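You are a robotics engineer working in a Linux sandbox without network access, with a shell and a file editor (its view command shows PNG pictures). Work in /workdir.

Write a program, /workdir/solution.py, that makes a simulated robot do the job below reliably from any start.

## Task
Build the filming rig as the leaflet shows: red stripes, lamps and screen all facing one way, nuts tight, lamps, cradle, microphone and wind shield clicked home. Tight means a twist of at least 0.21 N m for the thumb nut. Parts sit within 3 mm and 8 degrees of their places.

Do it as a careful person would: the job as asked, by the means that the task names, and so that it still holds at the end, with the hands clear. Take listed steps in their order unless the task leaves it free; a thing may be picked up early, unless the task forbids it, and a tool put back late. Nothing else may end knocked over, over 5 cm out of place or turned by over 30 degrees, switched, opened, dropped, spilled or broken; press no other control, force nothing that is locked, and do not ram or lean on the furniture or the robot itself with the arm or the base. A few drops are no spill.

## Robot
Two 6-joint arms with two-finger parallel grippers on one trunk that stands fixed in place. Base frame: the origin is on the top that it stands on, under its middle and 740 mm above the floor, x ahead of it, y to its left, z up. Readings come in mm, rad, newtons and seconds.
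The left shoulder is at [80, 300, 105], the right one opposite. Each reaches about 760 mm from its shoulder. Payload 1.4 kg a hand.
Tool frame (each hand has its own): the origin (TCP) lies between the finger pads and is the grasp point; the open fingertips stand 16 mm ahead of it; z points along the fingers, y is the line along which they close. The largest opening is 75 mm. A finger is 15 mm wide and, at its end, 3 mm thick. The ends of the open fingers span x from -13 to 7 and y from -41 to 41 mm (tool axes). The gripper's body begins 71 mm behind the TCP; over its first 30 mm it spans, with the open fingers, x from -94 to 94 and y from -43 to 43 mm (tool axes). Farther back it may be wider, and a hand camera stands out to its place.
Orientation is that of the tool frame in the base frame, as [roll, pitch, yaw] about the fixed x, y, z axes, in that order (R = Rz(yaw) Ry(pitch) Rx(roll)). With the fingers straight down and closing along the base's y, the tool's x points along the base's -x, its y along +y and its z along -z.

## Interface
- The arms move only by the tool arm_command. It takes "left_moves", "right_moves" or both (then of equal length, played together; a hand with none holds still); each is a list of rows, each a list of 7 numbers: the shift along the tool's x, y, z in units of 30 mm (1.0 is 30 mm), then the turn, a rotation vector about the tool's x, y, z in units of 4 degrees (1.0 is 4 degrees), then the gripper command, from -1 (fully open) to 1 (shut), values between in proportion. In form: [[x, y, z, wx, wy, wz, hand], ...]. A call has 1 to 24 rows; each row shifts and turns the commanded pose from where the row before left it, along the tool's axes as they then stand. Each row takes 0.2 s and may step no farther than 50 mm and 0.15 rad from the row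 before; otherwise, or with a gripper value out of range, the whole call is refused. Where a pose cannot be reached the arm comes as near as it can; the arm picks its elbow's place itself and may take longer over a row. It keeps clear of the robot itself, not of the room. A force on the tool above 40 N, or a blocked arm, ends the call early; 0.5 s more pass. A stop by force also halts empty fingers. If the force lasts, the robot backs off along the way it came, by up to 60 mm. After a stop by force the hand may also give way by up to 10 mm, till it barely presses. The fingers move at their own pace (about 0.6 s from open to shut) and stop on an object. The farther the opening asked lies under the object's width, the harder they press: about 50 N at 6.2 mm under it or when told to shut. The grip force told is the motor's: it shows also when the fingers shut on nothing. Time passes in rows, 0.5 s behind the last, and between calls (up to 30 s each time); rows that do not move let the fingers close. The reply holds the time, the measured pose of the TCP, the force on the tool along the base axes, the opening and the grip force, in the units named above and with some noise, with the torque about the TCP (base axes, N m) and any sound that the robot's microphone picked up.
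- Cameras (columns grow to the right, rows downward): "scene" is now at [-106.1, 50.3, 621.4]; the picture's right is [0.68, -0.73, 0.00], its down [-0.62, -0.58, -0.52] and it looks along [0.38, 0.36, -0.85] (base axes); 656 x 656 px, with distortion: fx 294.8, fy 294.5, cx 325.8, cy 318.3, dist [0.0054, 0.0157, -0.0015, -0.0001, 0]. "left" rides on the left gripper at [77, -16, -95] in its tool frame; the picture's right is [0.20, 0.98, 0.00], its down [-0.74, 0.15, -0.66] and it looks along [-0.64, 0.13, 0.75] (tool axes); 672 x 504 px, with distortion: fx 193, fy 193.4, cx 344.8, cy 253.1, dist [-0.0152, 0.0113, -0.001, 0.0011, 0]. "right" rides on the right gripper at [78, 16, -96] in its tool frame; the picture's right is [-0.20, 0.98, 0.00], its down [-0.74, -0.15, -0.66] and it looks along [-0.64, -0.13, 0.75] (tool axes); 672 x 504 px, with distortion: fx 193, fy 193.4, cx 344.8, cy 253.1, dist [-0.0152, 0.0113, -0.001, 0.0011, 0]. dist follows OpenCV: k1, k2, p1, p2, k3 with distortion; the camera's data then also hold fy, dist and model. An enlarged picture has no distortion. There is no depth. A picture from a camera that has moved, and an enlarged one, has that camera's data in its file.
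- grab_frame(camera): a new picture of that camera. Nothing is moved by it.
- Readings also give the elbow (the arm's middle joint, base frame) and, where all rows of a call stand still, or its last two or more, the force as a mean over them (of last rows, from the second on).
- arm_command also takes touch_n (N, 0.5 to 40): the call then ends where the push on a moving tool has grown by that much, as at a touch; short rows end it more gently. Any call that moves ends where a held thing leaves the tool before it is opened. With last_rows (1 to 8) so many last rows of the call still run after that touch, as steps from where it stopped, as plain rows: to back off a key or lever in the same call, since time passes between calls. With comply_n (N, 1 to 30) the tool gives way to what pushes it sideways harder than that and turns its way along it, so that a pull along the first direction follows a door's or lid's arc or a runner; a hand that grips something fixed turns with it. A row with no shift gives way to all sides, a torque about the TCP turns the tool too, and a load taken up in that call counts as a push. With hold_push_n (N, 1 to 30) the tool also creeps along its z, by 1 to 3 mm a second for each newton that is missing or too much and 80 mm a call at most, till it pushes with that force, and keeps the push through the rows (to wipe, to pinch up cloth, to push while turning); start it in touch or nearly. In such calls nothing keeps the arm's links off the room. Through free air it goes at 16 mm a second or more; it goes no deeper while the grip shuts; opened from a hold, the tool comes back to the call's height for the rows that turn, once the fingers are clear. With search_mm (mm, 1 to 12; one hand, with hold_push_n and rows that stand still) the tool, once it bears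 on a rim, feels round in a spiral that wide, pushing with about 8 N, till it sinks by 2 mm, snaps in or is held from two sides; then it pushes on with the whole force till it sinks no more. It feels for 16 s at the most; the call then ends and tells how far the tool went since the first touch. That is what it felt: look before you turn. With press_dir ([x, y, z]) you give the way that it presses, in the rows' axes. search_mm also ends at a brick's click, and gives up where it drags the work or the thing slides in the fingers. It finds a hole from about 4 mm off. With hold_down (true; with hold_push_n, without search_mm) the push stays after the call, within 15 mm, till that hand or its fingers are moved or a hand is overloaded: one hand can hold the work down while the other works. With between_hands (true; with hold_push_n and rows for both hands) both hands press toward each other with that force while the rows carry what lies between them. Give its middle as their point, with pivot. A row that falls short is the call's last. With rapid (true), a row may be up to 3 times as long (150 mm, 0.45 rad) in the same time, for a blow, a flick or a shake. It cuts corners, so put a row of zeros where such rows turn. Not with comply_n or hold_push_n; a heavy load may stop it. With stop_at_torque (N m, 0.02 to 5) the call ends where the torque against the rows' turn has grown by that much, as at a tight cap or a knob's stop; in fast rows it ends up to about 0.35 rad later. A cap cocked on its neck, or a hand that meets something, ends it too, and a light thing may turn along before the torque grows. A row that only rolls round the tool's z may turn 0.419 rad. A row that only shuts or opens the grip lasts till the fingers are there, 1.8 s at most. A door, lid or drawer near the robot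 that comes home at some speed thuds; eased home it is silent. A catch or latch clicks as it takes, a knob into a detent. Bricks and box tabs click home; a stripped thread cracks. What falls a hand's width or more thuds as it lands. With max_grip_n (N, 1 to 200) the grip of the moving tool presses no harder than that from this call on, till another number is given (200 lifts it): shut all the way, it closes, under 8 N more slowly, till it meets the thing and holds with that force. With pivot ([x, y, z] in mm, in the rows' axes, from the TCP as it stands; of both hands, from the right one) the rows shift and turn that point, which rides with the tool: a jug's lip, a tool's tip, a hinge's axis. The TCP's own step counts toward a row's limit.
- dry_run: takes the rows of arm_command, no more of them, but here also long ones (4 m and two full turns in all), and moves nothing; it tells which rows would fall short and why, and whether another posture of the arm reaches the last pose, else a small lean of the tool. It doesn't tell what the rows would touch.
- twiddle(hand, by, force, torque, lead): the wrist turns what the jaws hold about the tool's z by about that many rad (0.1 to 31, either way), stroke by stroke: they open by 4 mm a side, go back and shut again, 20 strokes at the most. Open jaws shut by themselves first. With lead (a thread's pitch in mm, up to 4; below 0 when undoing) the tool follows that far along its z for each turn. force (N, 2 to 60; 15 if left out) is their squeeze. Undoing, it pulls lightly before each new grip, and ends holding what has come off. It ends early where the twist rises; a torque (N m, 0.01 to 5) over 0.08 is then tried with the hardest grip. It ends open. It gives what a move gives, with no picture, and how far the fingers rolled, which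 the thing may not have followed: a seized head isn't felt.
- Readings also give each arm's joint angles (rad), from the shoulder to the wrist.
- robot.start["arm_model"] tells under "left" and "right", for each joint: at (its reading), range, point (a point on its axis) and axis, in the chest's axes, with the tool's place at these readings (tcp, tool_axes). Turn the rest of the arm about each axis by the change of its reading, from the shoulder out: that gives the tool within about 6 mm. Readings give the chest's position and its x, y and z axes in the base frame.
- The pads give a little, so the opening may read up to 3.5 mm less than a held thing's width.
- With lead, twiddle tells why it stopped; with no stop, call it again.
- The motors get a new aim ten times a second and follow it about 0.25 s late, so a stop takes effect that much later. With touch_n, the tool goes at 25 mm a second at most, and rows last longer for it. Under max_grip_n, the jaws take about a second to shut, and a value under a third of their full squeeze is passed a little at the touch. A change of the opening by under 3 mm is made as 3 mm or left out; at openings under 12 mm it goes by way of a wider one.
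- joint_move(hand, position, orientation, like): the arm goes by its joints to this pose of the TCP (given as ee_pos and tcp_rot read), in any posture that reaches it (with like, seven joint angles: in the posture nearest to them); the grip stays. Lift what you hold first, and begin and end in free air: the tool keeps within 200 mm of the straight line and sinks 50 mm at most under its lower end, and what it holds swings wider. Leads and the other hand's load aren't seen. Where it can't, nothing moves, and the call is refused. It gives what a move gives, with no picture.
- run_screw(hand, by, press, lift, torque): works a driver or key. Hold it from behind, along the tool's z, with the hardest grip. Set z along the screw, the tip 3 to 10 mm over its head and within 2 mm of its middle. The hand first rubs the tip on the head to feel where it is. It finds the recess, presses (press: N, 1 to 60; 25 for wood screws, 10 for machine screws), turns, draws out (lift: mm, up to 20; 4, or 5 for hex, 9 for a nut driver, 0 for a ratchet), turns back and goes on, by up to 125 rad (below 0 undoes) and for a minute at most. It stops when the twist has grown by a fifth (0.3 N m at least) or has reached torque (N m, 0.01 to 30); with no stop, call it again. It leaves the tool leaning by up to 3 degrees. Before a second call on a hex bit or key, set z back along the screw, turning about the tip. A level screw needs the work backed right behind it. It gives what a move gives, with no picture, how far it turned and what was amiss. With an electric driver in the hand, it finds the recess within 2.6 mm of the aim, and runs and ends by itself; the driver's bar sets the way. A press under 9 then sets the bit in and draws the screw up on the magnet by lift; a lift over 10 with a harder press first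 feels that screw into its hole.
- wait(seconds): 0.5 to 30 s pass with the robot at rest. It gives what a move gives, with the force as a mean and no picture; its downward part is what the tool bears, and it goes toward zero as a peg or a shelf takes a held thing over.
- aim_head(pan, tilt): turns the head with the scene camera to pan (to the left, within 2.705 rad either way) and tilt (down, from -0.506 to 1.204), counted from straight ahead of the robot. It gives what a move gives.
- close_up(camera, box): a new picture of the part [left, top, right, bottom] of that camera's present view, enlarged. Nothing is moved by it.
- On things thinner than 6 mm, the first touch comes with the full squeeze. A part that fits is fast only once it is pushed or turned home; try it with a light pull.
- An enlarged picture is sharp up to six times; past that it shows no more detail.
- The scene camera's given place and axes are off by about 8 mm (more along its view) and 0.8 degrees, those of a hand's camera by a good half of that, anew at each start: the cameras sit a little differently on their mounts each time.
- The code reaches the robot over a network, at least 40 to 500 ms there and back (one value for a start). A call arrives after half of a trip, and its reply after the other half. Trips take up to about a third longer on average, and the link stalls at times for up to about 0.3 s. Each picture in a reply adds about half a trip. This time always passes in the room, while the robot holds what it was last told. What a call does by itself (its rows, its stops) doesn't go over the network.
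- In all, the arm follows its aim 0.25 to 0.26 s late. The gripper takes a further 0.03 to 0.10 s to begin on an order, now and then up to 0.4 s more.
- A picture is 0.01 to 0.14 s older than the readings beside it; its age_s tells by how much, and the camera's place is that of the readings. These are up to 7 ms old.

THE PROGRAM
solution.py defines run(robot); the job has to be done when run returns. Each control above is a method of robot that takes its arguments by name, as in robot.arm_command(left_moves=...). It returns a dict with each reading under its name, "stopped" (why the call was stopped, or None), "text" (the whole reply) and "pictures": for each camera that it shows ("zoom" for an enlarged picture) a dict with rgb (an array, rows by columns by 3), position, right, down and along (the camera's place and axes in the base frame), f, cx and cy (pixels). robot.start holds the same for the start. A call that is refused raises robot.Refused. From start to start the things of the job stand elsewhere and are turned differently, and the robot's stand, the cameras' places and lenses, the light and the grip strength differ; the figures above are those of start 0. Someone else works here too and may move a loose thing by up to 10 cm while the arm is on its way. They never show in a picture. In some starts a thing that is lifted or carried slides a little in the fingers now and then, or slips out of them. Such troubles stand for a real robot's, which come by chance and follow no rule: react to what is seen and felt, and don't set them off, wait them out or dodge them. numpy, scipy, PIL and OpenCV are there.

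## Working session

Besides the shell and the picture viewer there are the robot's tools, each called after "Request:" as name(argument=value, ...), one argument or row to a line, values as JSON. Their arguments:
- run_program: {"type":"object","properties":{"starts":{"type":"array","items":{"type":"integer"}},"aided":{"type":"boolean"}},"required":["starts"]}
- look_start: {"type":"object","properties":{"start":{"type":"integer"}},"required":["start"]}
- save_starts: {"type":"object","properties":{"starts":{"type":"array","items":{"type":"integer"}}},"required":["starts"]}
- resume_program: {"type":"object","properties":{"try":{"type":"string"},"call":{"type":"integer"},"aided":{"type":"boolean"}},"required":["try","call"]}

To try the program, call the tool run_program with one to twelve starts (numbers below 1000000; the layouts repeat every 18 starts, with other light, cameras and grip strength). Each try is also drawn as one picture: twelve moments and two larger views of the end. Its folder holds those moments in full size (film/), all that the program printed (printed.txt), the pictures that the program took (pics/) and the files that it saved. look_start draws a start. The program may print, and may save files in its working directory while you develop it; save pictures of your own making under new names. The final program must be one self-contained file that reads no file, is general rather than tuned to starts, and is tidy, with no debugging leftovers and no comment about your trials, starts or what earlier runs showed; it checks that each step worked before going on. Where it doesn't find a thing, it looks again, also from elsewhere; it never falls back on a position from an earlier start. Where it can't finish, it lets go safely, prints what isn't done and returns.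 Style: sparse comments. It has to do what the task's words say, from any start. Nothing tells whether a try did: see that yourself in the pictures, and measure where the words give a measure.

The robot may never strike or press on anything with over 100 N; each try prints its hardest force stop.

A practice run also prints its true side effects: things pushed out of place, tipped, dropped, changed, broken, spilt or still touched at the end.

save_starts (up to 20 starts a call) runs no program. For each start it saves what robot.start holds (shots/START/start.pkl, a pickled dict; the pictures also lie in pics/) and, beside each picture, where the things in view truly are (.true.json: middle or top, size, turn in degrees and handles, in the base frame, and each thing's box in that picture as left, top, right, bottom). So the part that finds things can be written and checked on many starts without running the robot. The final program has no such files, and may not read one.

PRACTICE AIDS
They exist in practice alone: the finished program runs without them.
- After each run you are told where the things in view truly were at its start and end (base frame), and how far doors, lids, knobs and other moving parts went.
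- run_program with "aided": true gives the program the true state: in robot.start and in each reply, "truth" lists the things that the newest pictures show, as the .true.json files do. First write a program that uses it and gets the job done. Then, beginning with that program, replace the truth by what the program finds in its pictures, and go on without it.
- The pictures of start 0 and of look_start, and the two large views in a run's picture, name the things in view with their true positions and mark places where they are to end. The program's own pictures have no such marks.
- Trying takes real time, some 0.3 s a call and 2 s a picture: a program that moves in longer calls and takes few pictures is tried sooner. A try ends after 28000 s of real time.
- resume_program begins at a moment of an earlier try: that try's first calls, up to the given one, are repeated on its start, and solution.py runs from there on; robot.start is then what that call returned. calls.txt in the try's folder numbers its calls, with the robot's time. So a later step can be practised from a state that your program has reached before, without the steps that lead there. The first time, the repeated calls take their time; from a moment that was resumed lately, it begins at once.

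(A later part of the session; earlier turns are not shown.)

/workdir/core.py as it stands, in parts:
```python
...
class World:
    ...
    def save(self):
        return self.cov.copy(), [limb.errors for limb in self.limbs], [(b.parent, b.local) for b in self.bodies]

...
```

View /workdir/runs/037_start2016/film.png

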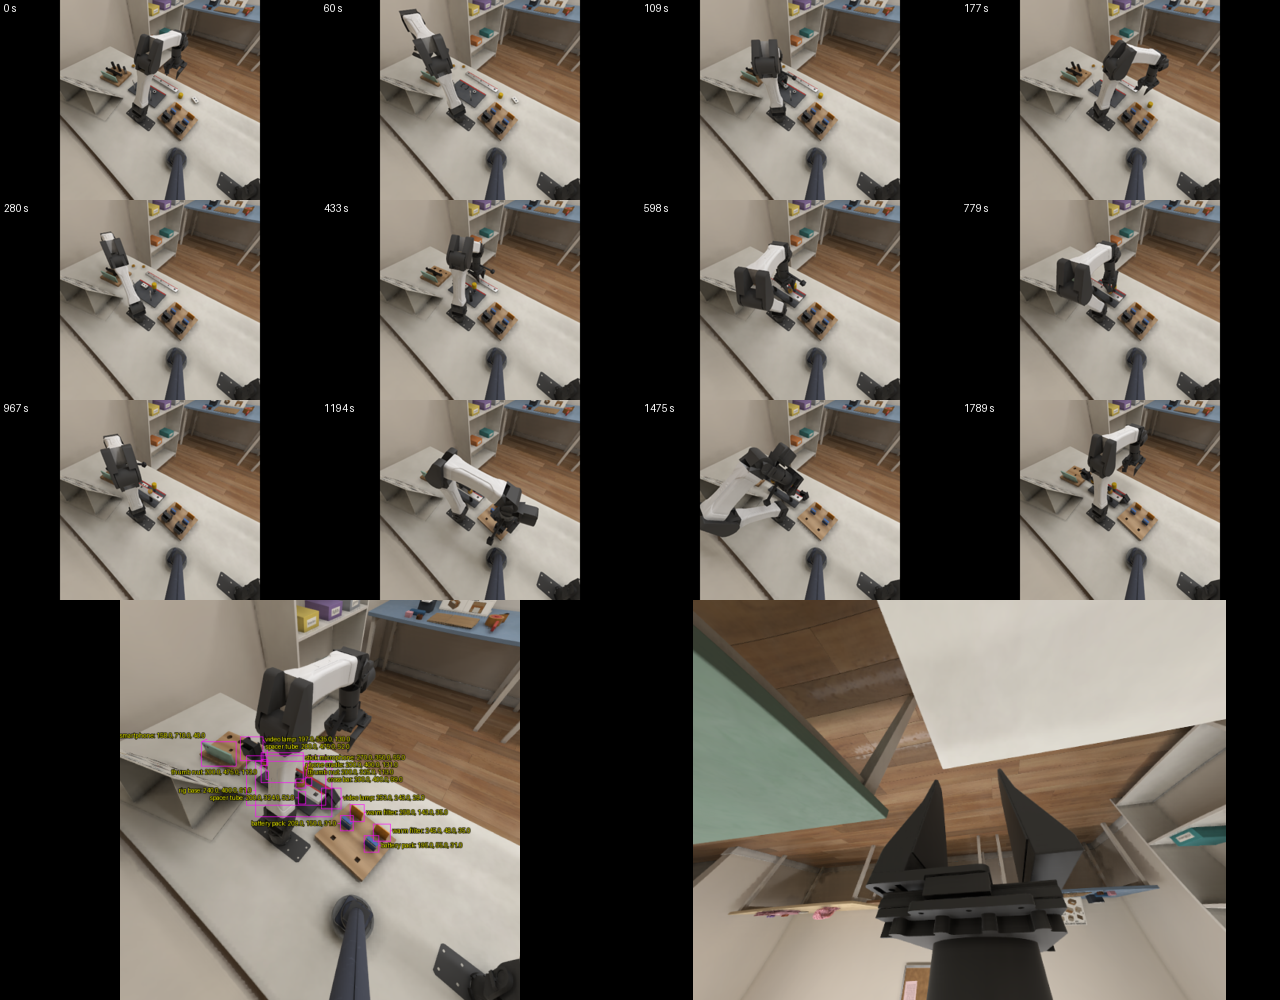

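```bash
cd /workdir && ls && ls src tools 2>/dev/null; cat build.sh; sed -n 2060,2412p solution.py
```

```text
__pycache__
build.sh
bundle.pkl
bundle.py
cams.pkl
core.py
dev.py
devlib.py
ed.py
fallen.py
find_t.py
fing.pkl
geo.py
kin.py
knock.py
lay.py
mkres.sh
old
ov.py
ph.py
pics
plan_t.py
pv.py
rd.py
rep.py
rest_t.py
runs
sheet.py
shots
solution.py
sp.py
src
st.py
start0
stiff.py
t1.py
t10.py
t11.py
t12.py
t13.py
t14.py
t15.py
t16.py
t17.py
t18.py
t19.py
t2.py
t20.py
t21.py
t3.py
t4.py
t5.py
t6.py
t7.py
t8.py
t9.py
tr.py
tru.py
up.py
upv.py
viz.py
src:
10_math.py
20_shape.py
25_models.py
30_vision.py
40_arm.py
50_world.py
55_motion.py
60_eye.py
65_grasp.py
66_scan.py
68_scene.py
70_task.py
#!/bin/bash
cd /workdir; cat src/*.py > core.py
    def approach(self, arm, goal, height):
        """Goes to goal(height) and looks; the right hand, whose errors are less known, first looks from higher up."""
        self.make_way(arm)
        if arm is self.right:
            with suppress(Trouble):
                arm.travel(goal(height + 45))
                self.look(arm)
        arm.travel(goal(height))
        self.look(arm)

    # Picking up

    def plan_pick(self, seat):
        if grasp := choose_grasp(self.left, seat.body, seat.pose):
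            return self.left, grasp
        self.calibrate_right()
        if grasp := choose_grasp(self.right, seat.body, seat.pose):
            return self.right, grasp
        for relay in self.relays(seat, 6, seat.body.pose[2, 2] < -0.5):
            if plan := relay.from_table():
                return plan
        # The part has to be laid down another way first.
        places = {arm: self.free_spot(arm, seat.body) for arm in self.arms}
        plans = {(arm, grasp): grasp.cost + way_down(arm, seat.body, grasp, places[arm])[0]
                 for arm in self.arms for grasp in relay.picks(arm)}
        if min(plans.values(), default=np.inf) == np.inf:
            raise Trouble("there is no way to hold it")
        return min(plans, key=plans.get)

    def relays(self, seat, margin, overturned):
        """The way to the seat and, for an overturned part, the one to a spot where it can be set on its feet."""
        yield Relay(self.arms, seat.body, seat.pose, margin)
        if overturned:
            yield Relay(self.arms, seat.body, self.free_spot(self.right, seat.body), margin)

    def pick(self, seat):
        """Looks from above the planned grasp, planning anew while the part is not where it was thought."""
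        body, unseen = seat.body, 0

        def above(margin):
            pose = body.pose @ grasp.pose
            pose = shifted(pose, (body.corners[:, 2].max() - pose[2, 3] + 18 + margin) * EZ)
            return arm.leaned(pose, pose[:3, 3])

        def as_planned():
            change = between(planned, body.pose)
            return not body.root.misses and norm(change[:3]) < 12 and (len(seat.part.turns) > 1 or norm(change[3:]) < 12 * DEG)

        for _ in range(5):
            self.locate(body.root)
            (arm, grasp), planned = self.plan_pick(seat), body.pose
            arm.aim_fingers(grasp.width + 16)
            self.approach(arm, above, 12)
            if as_planned():
                arm.move(above(3))
                arm.learn()
                self.close_look(arm, body)
                if not self.sees(arm, body):
                    unseen += 1
                    if unseen % 2 == 0 and not body.root.misses:
                        self.lose(body)
                elif as_planned():
                    self.seize(arm, body, grasp, EZ)
                    self.lift(arm, body)
                    return self.look(arm)
        raise Trouble("it is not seen clearly")

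    def seize(self, arm, body, grasp, back):
        """Stops short of the grasp for a last look, and shuts the fingers on the part."""
        arm.move(shifted(body.pose @ grasp.pose, 4 * back))
        arm.learn()
        self.close_look(arm, body)
        if not self.sees(arm, body, least=0.36):
            raise Trouble("it is not between the fingers")
        arm.settle(body.pose @ grasp.pose, within=1, tries=2)
        if np.ptp(body.corners[:, 2]) < 10 and not self.holder(body):
            arm.move(body.pose @ grasp.pose, push=3)
        soft = PARTS[body.kind].soft
        arm.grip(0, grasp.width, 7 if soft else 200)
        if not arm.holds or not -3.5 - 9 * soft < arm.gap - grasp.width < 3.5:
            raise Trouble("the fingers missed it")
        self.take_hold(arm, body, grasp)

    def take_hold(self, arm, body, grasp):
        """The pads centre the part between them and set it square."""
        world = self.world
        arm.grasp, body.astray, body.misses = grasp, None, 0
        world.attach(body, arm.tool)
        world.loosen(body, (0.3, 3, 0.3), (4, 0.7, 4), arm.pose)
        R = arm.pose[:3, :3]
        miss = between(body.pose @ grasp.pose, arm.pose)
        rows = world.relative(body, arm.tool, arm.pose[:3, 3])
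        ways = np.array([np.r_[R[:, 1], 0, 0, 0], np.r_[0, 0, 0, R[:, 0]], np.r_[0, 0, 0, R[:, 2]]])
        world.measure(ways @ rows, ways @ miss, (0.2, 0.4 * DEG, 0.4 * DEG))

    def lift(self, arm, body):
        """Lifts a part clear, and again if its weight has sagged the arm."""
        room = Obstacles(self.world.things())
        for _ in range(2):
            points = cloud([body], frame())
            if rise := next((rise for rise in range(0, 130, 5) if room.gap(points + rise * EZ) > 10), 130):
                arm.rise(rise + 5)
                arm.learn(25)

    def let_go(self, arm, body):
        arm.grip(arm.grasp.width + 10)
        if arm.grasp.final:
            arm.rise(body.corners[:, 2].max() - arm.pose[2, 3] + 26)
        else:
            arm.draw_back(stand_off(body, arm.grasp) + 10)

    def put_down(self, arm, body):
        """Sets a part down on a free spot."""
        cost, rest = way_down(arm, body, replace(arm.grasp, pose=inv(body.local)), self.free_spot(arm, body), 3)
        if cost == np.inf:
            raise Trouble("there is no way to put it down")
        goal = rest @ inv(body.local)
        self.make_way(arm)
        arm.travel(shifted(goal, 25 * EZ))
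        self.look(arm)
        goal = rest @ inv(body.local)
        arm.settle(shifted(goal, 6 * EZ), tries=1)
        arm.move(shifted(goal, -EZ), step=3)
        self.world.put(body, None, rest, 3, 3)
        body.astray = body.pose
        self.let_go(arm, body)

    # Changing hands

    def ready_hand(self, seat):
        """Passes a part from hand to hand till one holds it so that it can be set in."""
        body = seat.body
        for _ in range(3):
            arm, seat.turn = self.holder(body), 0
            arm.grasp = held = replace(arm.grasp, pose=inv(body.local), cost=0)
            ways = list(product(seat.part.turns, sorted({grasp.drop for grasp in seat.part.grasps})))
            grasps = [replace(held, drop=drop, cost=drop / 8).turned(turn) for turn, drop in ways]
            cost, k = Holds(arm, body, grasps, seat.pose, seat.part.entry, 2.5 * held.final).best(range(len(grasps)))
            if cost < np.inf:
                seat.turn, held.drop = ways[k]
                return arm
            self.calibrate_right()
            plans = (relay.from_hand(arm, held) for relay in self.relays(seat, 3.5, held.pose[2, 2] > 0.5))
            if not (plan := next(filter(None, plans), None)):
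                break
            self.hand_over(arm, body, *plan)
        self.put_down(self.holder(body), body)
        raise Trouble("it has to be picked up anew")

    def hand_over(self, giver, body, grasp, pose):
        taker, back = self.other(giver), stand_off(body, grasp)
        self.make_way(giver)
        giver.travel(pose @ inv(body.local))
        self.look(giver)
        taker.aim_fingers(grasp.width + 16)
        taker.travel(body.pose @ grasp.pose @ frame(-(back + FAR) * EZ), wary=True)
        self.look(taker)
        for away in (back + 25, back):
            if not self.sees(taker, body, 12):
                raise Trouble("the other hand does not see it")
            taker.settle(body.pose @ grasp.pose @ frame(-away * EZ), tries=1)
            self.close_look(taker, body)
        self.seize(taker, body, grasp, -taker.pose[:3, 2])
        giver.grip(giver.grasp.width + 12)
        giver.draw_back(stand_off(body, giver.grasp) + 10)
        taker.learn(25)
        self.make_way(taker)
        self.look(taker)

    # Setting in

    def set_in(self, arm, seat):
        body, part, planned = seat.body, seat.part, seat.pose
        arm.heard, seat.stuck = "", False
        self.approach(arm, partial(seat.goal, arm), part.entry + part.rim + 16)
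        if seat.parent.root.misses or norm(between(planned, seat.pose)[:3]) > 15:
            raise Trouble("its seat is not where it was")
        for _ in range(4):
            self.line_up(arm, seat)
            if self.lower(arm, seat):
                break
            seat.misses += 1
        else:
            raise Trouble("it does not go in")
        with suppress(Trouble):
            for force in () if arm.grasp.drop else PUSHES[1:] if part.clicks and not part.soft else (4,):
                if "snap" not in arm.heard:
                    arm.move(seat.goal(arm, max(0, seat.offset()[2] - 2)), push=force, at=seat.pose[:3, 3])
            arm.move(seat.goal(arm, seat.offset()[2]))
        seat.clicked = "snap" in arm.heard
        self.world.put(body, seat.parent, seat.local @ frame(7.4 * EZ * (body.kind == "nut")), (0.3, 0.3, 0.5), 0.7)
        self.let_go(arm, body)
        self.look(arm)

    def line_up(self, arm, seat):
        top = seat.part.entry + seat.part.rim
        for height in (top + 7, top + 4):
            arm.move(seat.goal(arm, height), step=6)
            arm.learn()
            self.close_look(arm, seat.body, height - seat.part.entry + 5)
            if seat.body is self.phone:     # the hand's camera sees it only end on
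                self.look_with_head(seat.body)
        if seat.parent.root.share < 0.45:
            seat.parent.root.misses += 1
            raise Trouble("its seat is not seen")
        for _ in range(4):
            arm.move(seat.goal(arm, top + 2))
            arm.learn()
            if norm(seat.offset()[:2] - seat.aim) < 0.7:
                break

    def lower(self, arm, seat):
        """Lowers a part step by step, feeling round in widening circles wherever it is held up."""
        end = arm.grasp.drop + 2 * seat.part.clicks
        while (height := seat.offset()[2]) > end + 3:
            goal = max(end - 2, height - 11)
            arm.move(seat.goal(arm, goal), step=2.5)
            if (height := seat.offset()[2]) > max(goal + 4, end + 3):
                for radius in (2, 3.5, 5):
                    turn = np.arange(16) * np.pi / 6 + radius
                    circle = radius * np.r_[0.5, np.ones(13), 0.5, 0] * [np.cos(turn), np.sin(turn)]
                    path = [(height - 3.5, aside) for aside in circle.T] + [(max(end - 2, height - 7), (0, 0))]
                    arm.follow([seat.goal(arm, *step) for step in path])
                    if seat.offset()[2] < min(end + 5, seat.part.entry - 1.3):
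                        return True
                    if seat.offset()[2] < max(height - 2.5, end + 3):
                        break
                else:
                    return False
        return True

    def finish(self, seat):
        """Sees that a part is home, and presses on it if it is not."""
        body = seat.body
        for presses_left in (2, 1, 0):
            if seat.clicked or (height := self.height_of(seat)) < 3 and not seat.part.clicks:
                break
            if presses_left:
                self.press_on(seat, PUSHES if seat.part.clicks else (3, 7))
            elif height > 4:
                seat.stuck = True
                raise Trouble("it sticks")
            elif seat.part.clicks:
                print(f"The {body.kind} looks to be home, but no click was heard.")
        self.world.put(body, seat.parent, seat.local, 0.3, 0.7)

    def height_of(self, seat):
        body = seat.body
        self.world.loosen(body, (0.8, 0.8, 6), (1.5, 1.5, 0))
        self.close_look(self.looker, body, -8)
        if not (self.sees(self.looker, body, 5, 10) and seat.entered()):
            self.lose(body)
            raise Trouble("it is not in its place")
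        return seat.offset()[2]

    def press_on(self, seat, forces):
        """Presses on top of a part with the shut fingers, harder each time, till it clicks."""
        body = seat.body
        corners = body.shape.corners
        top = corners[corners[:, 2] > body.top - 0.1]
        top = np.r_[(top.min(0) + top.max(0))[:2] / 2, body.top]
        poses = [Grasp(tool_pose(top, heading, tilt) @ frame(-16 * EZ), 0, tilt / 5 + 2 * abs(np.sin(heading * DEG)))
                 for heading in ANY_TURN for tilt in range(0, 45, 5)]
        for arm in (self.looker, self.other(self.looker)):
            cost, k = Holds(arm, body, poses, body.pose, 10).best(range(len(poses)))
            if cost < np.inf:
                break
        else:
            return
        self.make_way(arm)
        arm.travel(shifted(body.pose @ poses[k].pose, 14 * EZ))
        self.close_look(arm, body)
        arm.grip(2)
        pose, arm.heard = body.pose @ poses[k].pose, ""
        arm.settle(shifted(pose, 8 * EZ), within=1.5)
        with suppress(Trouble):
            arm.move(pose, step=3)
            for force in forces:
                if "snap" not in arm.heard:
                    arm.move(pose, push=force, at=apply(pose, 16 * EZ))
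        seat.clicked = "snap" in arm.heard
        arm.move(shifted(pose, 15 * EZ))
        arm.aim_fingers(50)
        arm.rise(10)
        self.look(arm)

    # The nuts; headings count from the line between the arm's foot and the post

    def over_nut(self, arm, seat, heading, height):
        at = seat.pose[:3, 3] + (height + 19) * EZ
        return arm.leaned(tool_pose(at, arm.bearing(at) + heading, 0), at - 10 * EZ)

    def swing(self, arm, seat, heading, height, **options):
        """Turns the hand about the post, ending at a height of the nut over its seat."""
        now = arm.tool_at(arm.target)
        start = wrap(np.arctan2(-now[0, 1], now[1, 1]) / DEG - arm.bearing(seat.pose[:3, 3])), now[2, 3] - seat.pose[2, 3] - 19
        path = np.linspace(start, (heading, height), int(abs(heading - start[0]) / 7.5) + 2)[1:]
        arm.follow([self.over_nut(arm, seat, *step) for step in path], **options)

    @contextmanager
    def gripping(self, arm, seat, heading):
        """Turns the open hand back, sees how high the nut is, and holds it there meanwhile."""
        nut, base = seat.body, seat.parent
        self.swing(arm, seat, heading, seat.offset()[2])
        arm.sync()
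        self.close_look(arm, nut, 8)
        height = np.clip(seat.offset()[2], 0, 9)
        if norm(between(arm.pose, self.over_nut(arm, seat, heading, height))[:3]) > 2.5:
            arm.move(self.over_nut(arm, seat, heading, height))
        arm.grip(0, 29)
        if abs(arm.gap - 29) > 2.5:
            raise Trouble("the fingers missed it")
        self.world.attach(nut, arm.tool)
        try:
            yield height
        finally:
            local = frame(seat.place + np.clip(seat.offset()[2], 0, 9) * EZ, yaw=yaw_of(inv(base.pose) @ nut.pose))
            self.world.put(nut, base, local, (0.2, 0.2, 1), (0.3, 0.3, 8))
            arm.grip(42)

    def screw_down(self, arm, seat):
        """Turns a nut down its post, stroke by stroke, till it is tight."""
        self.make_way(arm)
        arm.aim_fingers(42)
        arm.travel(self.over_nut(arm, seat, 75, 34))
        self.look(arm)
        height = self.height_of(seat)
        arm.move(self.over_nut(arm, seat, 75, height), step=6)
        for _ in range(30):
            resists = True
            with self.gripping(arm, seat, 75) as height, suppress(Trouble):
                self.swing(arm, seat, -75, height - PITCH * 150 / 360 - 0.5, stop_at_torque=0.3)
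                resists = arm.twist(-EZ, seat.pose[:3, 3]) > 0.4
            if resists and self.tighten(arm, seat):
                return arm.rise(35)
        raise Trouble("it does not come tight")

    def tighten(self, arm, seat):
        """Turns on in small steps till the twist is ample, or stays high while the pads slip."""
        twists = []
        with self.gripping(arm, seat, 45) as height:
            for heading in range(40, -45, -5):
                self.swing(arm, seat, heading, height)
                twists.append(arm.twist(-EZ, seat.pose[:3, 3]))
                if tight := twists[-1] > 0.7 or sum(twist > 0.47 for twist in twists) > 4:
                    break
            arm.move(arm.pose)
        if tight and height > 2.5:
            raise Trouble("it jams above the bar")
        return tight


def run(robot):
```

```bash
cd /workdir; cat rep.py | head -60; cat mkres.sh; cat dev.py | head -60
```

```text
from dev import *
import glob
run=glob.glob(f'runs/{sys.argv[1]}*')[0]
os.makedirs('/tmp/ov',exist_ok=True); STATE['out']='/tmp/ov'; STATE['verbose']=2
R=Proxy(Replay(run+'/log.pkl'));hook(R);t=time.time()
B=Builder(R)
try: B.survey()
except SystemExit as e: print(e)
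report(B);print(time.time()-t)
#!/bin/bash
# mkres.sh RUN_startN call step
cat > /workdir/solution.py <<EOF
import sys; sys.path.insert(0,'/workdir')
from dev import *
def run(robot):
    quiet(); R=Proxy(robot); hook(R); B=restore(R,'$1',$2); open('first.txt','w').write('$2')
    recover=Builder.recover
    def recover2(B,body): checkpoint(B,f'{body.kind} trouble'); return recover(B,body)
    Builder.recover=recover2
    try:
        for k,seat in list(enumerate(B.steps()))[$3:${4:-}]:
            STATE['seat']=seat
            $5
            B.install(seat); checkpoint(B,f'{k} {seat.body.kind} done')
        B.park(); loud('finished')
    except Exception:
        print(traceback.format_exc()); loud(traceback.format_exc()[-200:])
    save(R)
EOF
"""Dev harness: logs replies, draws fits, compares with truth."""
import sys,os,pickle,time,traceback
sys.path.insert(0,'/workdir')
import core
from core import *
np.set_printoptions(precision=2,suppress=True,linewidth=190)
class Proxy:
    def __init__(s,robot): s._r=robot; s.start=robot.start; s.Refused=robot.Refused; s.n=0; s.log=[]; s.truth={}; s.npic=0; s.times={}; s.note(robot.start)
    def note(s,r):
        if r.get('truth'): s.last_truth=r['truth']
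    def __getattr__(s,k):
        if k.startswith('_'): raise AttributeError(k)
        f=getattr(s._r,k)
        def call(**kw):
            s.n+=1; t=time.time()
            try: r=f(**kw)
            except s.Refused as e: s.n-=1; print(f'   [{s.n}] REFUSED',k,str(e)[:300]); raise
            s.note(r); s.times[k]=s.times.get(k,np.zeros(2))+(1,time.time()-t)
            if r.get('pictures'): s.npic+=1
            s.log.append((k,kw,r))
            if r.get('stopped') : print(f'   [{s.n}] STOP',r['stopped'])
            for key in r:
                if 'sound' in key or 'heard' in key: print(f'   [{s.n}] SOUND',key,r[key])
            return r
        return call
class Replay:
    class Refused(Exception): pass
    def __init__(s,path): s.start,s.rec=pickle.load(open(path,'rb')); s.i=0
    def __getattr__(s,k):
        if k.startswith('_'): raise AttributeError(k)
        def call(**kw):
            if s.i>=len(s.rec): raise SystemExit('end of log')
            if k=='wait' and s.rec[s.i][0]!='wait':
                STATE['R'].n-=1; return next(r for _,_,r in s.rec[s.i-1::-1] if 'left_ee_pos' in r)
            kk,_,r=s.rec[s.i]; s.i+=1
            if kk!=k: raise SystemExit(f'diverged at {s.i}: {k} vs {kk}')
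            return r
        return call
def overlay(world,view,bodies,s=1):
    im=(255*np.clip(view.rgb*0.8,0,1)**(1/1.4)).astype('u1')
    if s!=1: im=cv2.resize(im,None,fx=s,fy=s,interpolation=cv2.INTER_CUBIC)
    bl=[b for b in world.known() if b is not view.camera]
    if bodies:
        e=Edges(view,bodies,bl,most=4000)
        if len(e.uv):
            e.measure(np.full(len(e.uv),4.)); ag=e.match(np.zeros(len(e.uv)),np.maximum(1.0,0.4*view.f[0]/e.depth))[1]
            for (u,v),a in zip((e.uv+.5)*s-.5,ag):
                cv2.circle(im,(int(u*16),int(v*16)),11,(0,255,0) if a>.3 else (255,0,255),-1,cv2.LINE_AA,4)
    return im
STATE={'view':None,'R':None,'world':None,'out':'.','verbose':True}
def flush():
    v=STATE['view']
    if v is not None:
        w=STATE['world']
        im=overlay(w,v,[b for b in w.known() if b.kind not in('camera','tool')])
        cv2.imwrite(f"{STATE['out']}/ov{v.n:04d}.jpg",im[:,:,::-1],[1,90]); STATE['view']=None
def hook(R):
    STATE['R']=R
    if getattr(core,'_hooked',0): return
    core._hooked=1
```

```bash
cd /workdir && cat > /tmp/seq.py <<'EOF'
import sys, glob, os
from PIL import Image, ImageDraw
d, a, b, out = sys.argv[1], int(sys.argv[2]), int(sys.argv[3]), sys.argv[4]
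files = sorted(glob.glob(d + "/pics/*.png"), key=lambda f: int(os.path.basename(f).split("_")[0]))
files = [f for f in files if a <= int(os.path.basename(f).split("_")[0]) <= b]
n = 4; W = 400; H = 300
sheet = Image.new("RGB", (W * n, H * ((len(files) + n - 1) // n)))
for i, f in enumerate(files):
    im = Image.open(f).convert("RGB"); im.thumbnail((W, H))
    ImageDraw.Draw(im).text((4, 4), os.path.basename(f), fill=(255, 255, 0))
    sheet.paste(im, (i % n * W, i // n * H))
sheet.save(out); print(len(files))
EOF
ls runs/037_start2016/pics | grep png | sort -n | tail -70 | tr '\n' ' '; grep -n "" runs/037_start2016/calls.txt | sed -n '1p;760,995p' | awk '{printf "%s %s %s | ", $1,$2,$4}' | cut -c1-7000
```

```text
714_zoom.png 717_zoom.png 725_left.png 729_left.png 732_zoom.png 735_zoom.png 744_left.png 750_left.png 753_zoom.png 756_zoom.png 762_left.png 768_left.png 771_zoom.png 774_zoom.png 785_left.png 793_left.png 796_zoom.png 799_zoom.png 807_left.png 811_left.png 823_right.png 827_right.png 832_right.png 836_right.png 845_left.png 849_right.png 852_zoom.png 855_zoom.png 858_zoom.png 871_right.png 876_right.png 882_left.png 885_zoom.png 888_zoom.png 891_zoom.png 904_left.png 910_left.png 913_zoom.png 916_zoom.png 929_left.png 930_zoom.png 934_zoom.png 950_left.png 951_zoom.png 955_left.png 956_zoom.png 961_left.png 965_left.png 966_zoom.png 971_left.png 972_zoom.png 976_left.png 979_zoom.png 982_zoom.png 988_left.png 992_left.png 993_zoom.png 998_left.png 999_zoom.png 1005_left.png 1008_zoom.png 1023_right.png 1027_right.png 1035_left.png 1039_left.png 1044_left.png 1049_left.png 1050_zoom.png 1057_left.png 1058_zoom.png 1:1 1.6 joint_move | 760:760 1238.8 wait | 761:761 1240.4 joint_move | 762:762 1244.3 arm_command | 763:763 1245.5 wait | 764:764 1245.7 grab_frame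 | 765:765 1248.7 joint_move | 766:766 1251.2 arm_command | 767:767 1252.4 wait | 768:768 1252.6 grab_frame | 769:769 1255.6 joint_move | 770:770 1259.7 arm_command | 771:771 1260.9 wait | 772:772 1261.0 grab_frame | 773:773 1264.1 joint_move | 774:774 1267.0 arm_command | 775:775 1268.2 wait | 776:776 1268.4 grab_frame | 777:777 1272.8 joint_move | 778:778 1278.3 arm_command | 779:779 1279.5 wait | 780:780 1281.1 joint_move | 781:781 1283.2 arm_command | 782:782 1288.8 arm_command | 783:783 1291.3 arm_command | 784:784 1292.5 wait | 785:785 1292.7 grab_frame | 786:786 1294.5 joint_move | 787:787 1298.8 arm_command | 788:788 1300.0 wait | 789:789 1300.2 grab_frame | 790:790 1302.9 arm_command | 791:791 1304.1 wait | 792:792 1304.3 close_up | 793:793 1306.6 arm_command | 794:794 1307.8 wait | 795:795 1308.0 close_up | 796:796 1310.7 arm_command | 797:797 1311.9 wait | 798:798 1312.1 close_up | 799:799 1313.8 arm_command | 800:800 1315.0 wait | 801:801 1316.4 arm_command | 802:802 1317.4 arm_command | 803:803 1319.3 arm_command | 804:804 1320.5 wait | 805:805 1322.3 joint_move | 806:806 1323.4 arm_command | 807:807 1328.9 arm_command | 808:808 1331.6 arm_command | 809:809 1332.8 wait | 810:810 1333.0 grab_frame | 811:811 1336.0 joint_move | 812:812 1341.6 arm_command | 813:813 1343.7 arm_command | 814:814 1344.9 wait | 815:815 1345.0 grab_frame | 816:816 1348.1 joint_move | 817:817 1349.6 arm_command | 818:818 1355.1 arm_command | 819:819 1356.4 arm_command | 820:820 1357.6 wait | 821:821 1357.8 grab_frame | 822:822 1360.5 arm_command | 823:823 1361.7 wait | 824:824 1361.9 close_up | 825:825 1363.7 arm_command | 826:826 1364.9 wait | 827:827 1365.1 close_up | 828:828 1367.1 arm_command | 829:829 1368.3 wait | 830:830 1368.5 close_up | 831:831 1370.0 arm_command | 832:832 1371.2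 wait | 833:833 1372.1 arm_command | 834:834 1373.3 wait | 835:835 1374.7 arm_command | 836:836 1375.6 arm_command | 837:837 1378.5 arm_command | 838:838 1379.7 wait | 839:839 1381.5 joint_move | 840:840 1383.0 arm_command | 841:841 1388.3 arm_command | 842:842 1389.5 wait | 843:843 1389.6 grab_frame | 844:844 1391.8 joint_move | 845:845 1397.4 arm_command | 846:846 1398.5 arm_command | 847:847 1399.7 wait | 848:848 1399.9 grab_frame | 849:849 1402.0 arm_command | 850:850 1403.2 wait | 851:851 1403.3 close_up | 852:852 1405.0 arm_command | 853:853 1406.2 wait | 854:854 1406.4 close_up | 855:855 1408.0 arm_command | 856:856 1409.2 wait | 857:857 1410.9 arm_command | 858:858 1412.7 arm_command | 859:859 1413.6 arm_command | 860:860 1414.5 arm_command | 861:861 1415.4 arm_command | 862:862 1416.3 arm_command | 863:863 1419.3 arm_command | 864:864 1420.2 arm_command | 865:865 1422.9 arm_command | 866:866 1424.1 wait | 867:867 1424.3 grab_frame | 868:868 1424.7 close_up | 869:869 1426.6 joint_move | 870:870 1430.5 arm_command | 871:871 1431.7 wait | 872:872 1431.9 close_up | 873:873 1434.2 arm_command | 874:874 1435.3 arm_command | 875:875 1436.5 wait | 876:876 1437.4 arm_command | 877:877 1438.6 wait | 878:878 1440.0 arm_command | 879:879 1441.1 arm_command | 880:880 1442.2 arm_command | 881:881 1443.3 arm_command | 882:882 1444.4 arm_command | 883:883 1445.3 arm_command | 884:884 1446.2 arm_command | 885:885 1448.7 arm_command | 886:886 1450.4 arm_command | 887:887 1451.6 wait | 888:888 1451.8 grab_frame | 889:889 1452.9 close_up | 890:890 1455.8 joint_move | 891:891 1458.4 arm_command | 892:892 1459.6 wait | 893:893 1459.8 grab_frame | 894:894 1460.8 close_up | 895:895 1472.3 joint_move | 896:896 1474.8 arm_command | 897:897 1476.0 wait | 898:898 1476.2 grab_frame | 899:899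 1496.5 joint_move | 900:900 1500.6 arm_command | 901:901 1501.8 wait | 902:902 1502.0 grab_frame | 903:903 1503.1 close_up | 904:904 1516.9 joint_move | 905:905 1518.2 arm_command | 906:906 1523.6 arm_command | 907:907 1524.8 wait | 908:908 1525.0 grab_frame | 909:909 1526.2 close_up | 910:910 1537.1 joint_move | 911:911 1540.4 arm_command | 912:912 1541.6 wait | 913:913 1541.8 grab_frame | 914:914 1543.8 arm_command | 915:915 1545.0 wait | 916:916 1545.2 close_up | 917:917 1547.2 arm_command | 918:918 1548.4 wait | 919:919 1548.6 close_up | 920:920 1551.5 arm_command | 921:921 1553.0 joint_move | 922:922 1556.1 arm_command | 923:923 1557.3 wait | 924:924 1557.5 grab_frame | 925:925 1580.0 joint_move | 926:926 1582.5 arm_command | 927:927 1583.7 wait | 928:928 1583.8 grab_frame | 929:929 1585.0 close_up | 930:930 1600.8 joint_move | 931:931 1606.1 arm_command | 932:932 1607.4 arm_command | 933:933 1608.6 wait | 934:934 1608.8 grab_frame | 935:935 1609.8 close_up | 936:936 1618.8 joint_move | 937:937 1624.3 arm_command | 938:938 1626.4 arm_command | 939:939 1628.7 arm_command | 940:940 1629.9 wait | 941:941 1630.1 grab_frame | 942:942 1632.1 arm_command | 943:943 1633.3 wait | 944:944 1633.5 close_up | 945:945 1635.7 arm_command | 946:946 1636.8 wait | 947:947 1638.0 arm_command | 948:948 1640.7 arm_command | 949:949 1644.5 joint_move | 950:950 1646.4 arm_command | 951:951 1651.9 arm_command | 952:952 1654.0 arm_command | 953:953 1655.2 wait | 954:954 1656.9 joint_move | 955:955 1662.4 arm_command | 956:956 1664.3 arm_command | 957:957 1665.5 wait | 958:958 1665.7 grab_frame | 959:959 1668.6 joint_move | 960:960 1674.0 arm_command | 961:961 1675.2 wait | 962:962 1675.3 grab_frame | 963:963 1678.0 joint_move | 964:964 1683.5 arm_command | 965:965 1685.4 arm_command | 966:966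 1686.6 wait | 967:967 1688.2 joint_move | 968:968 1693.5 arm_command | 969:969 1694.7 wait | 970:970 1694.9 grab_frame | 971:971 1718.0 joint_move | 972:972 1719.3 arm_command | 973:973 1720.5 wait | 974:974 1720.7 grab_frame | 975:975 1723.1 joint_move | 976:976 1724.8 arm_command | 977:977 1726.0 wait | 978:978 1726.2 grab_frame | 979:979 1728.7 joint_move | 980:980 1733.8 arm_command | 981:981 1735.3 arm_command | 982:982 1736.5 wait | 983:983 1736.7 grab_frame | 984:984 1737.7 close_up | 985:985 1751.1 joint_move | 986:986 1752.6 arm_command | 987:987 1758.1 arm_command | 988:988 1761.6 arm_command | 989:989 1762.9 arm_command | 990:990 1764.1 wait | 991:991 1764.3 grab_frame | 992:992 1765.4 close_up | 993:993 1783.5 joint_move | 994:994 1787.7 arm_command | 995:995 1788.8 wait | 
```

```bash
cd /workdir && python3 /tmp/seq.py runs/037_start2016 823 972 /tmp/s1.png
```

```text
31
```

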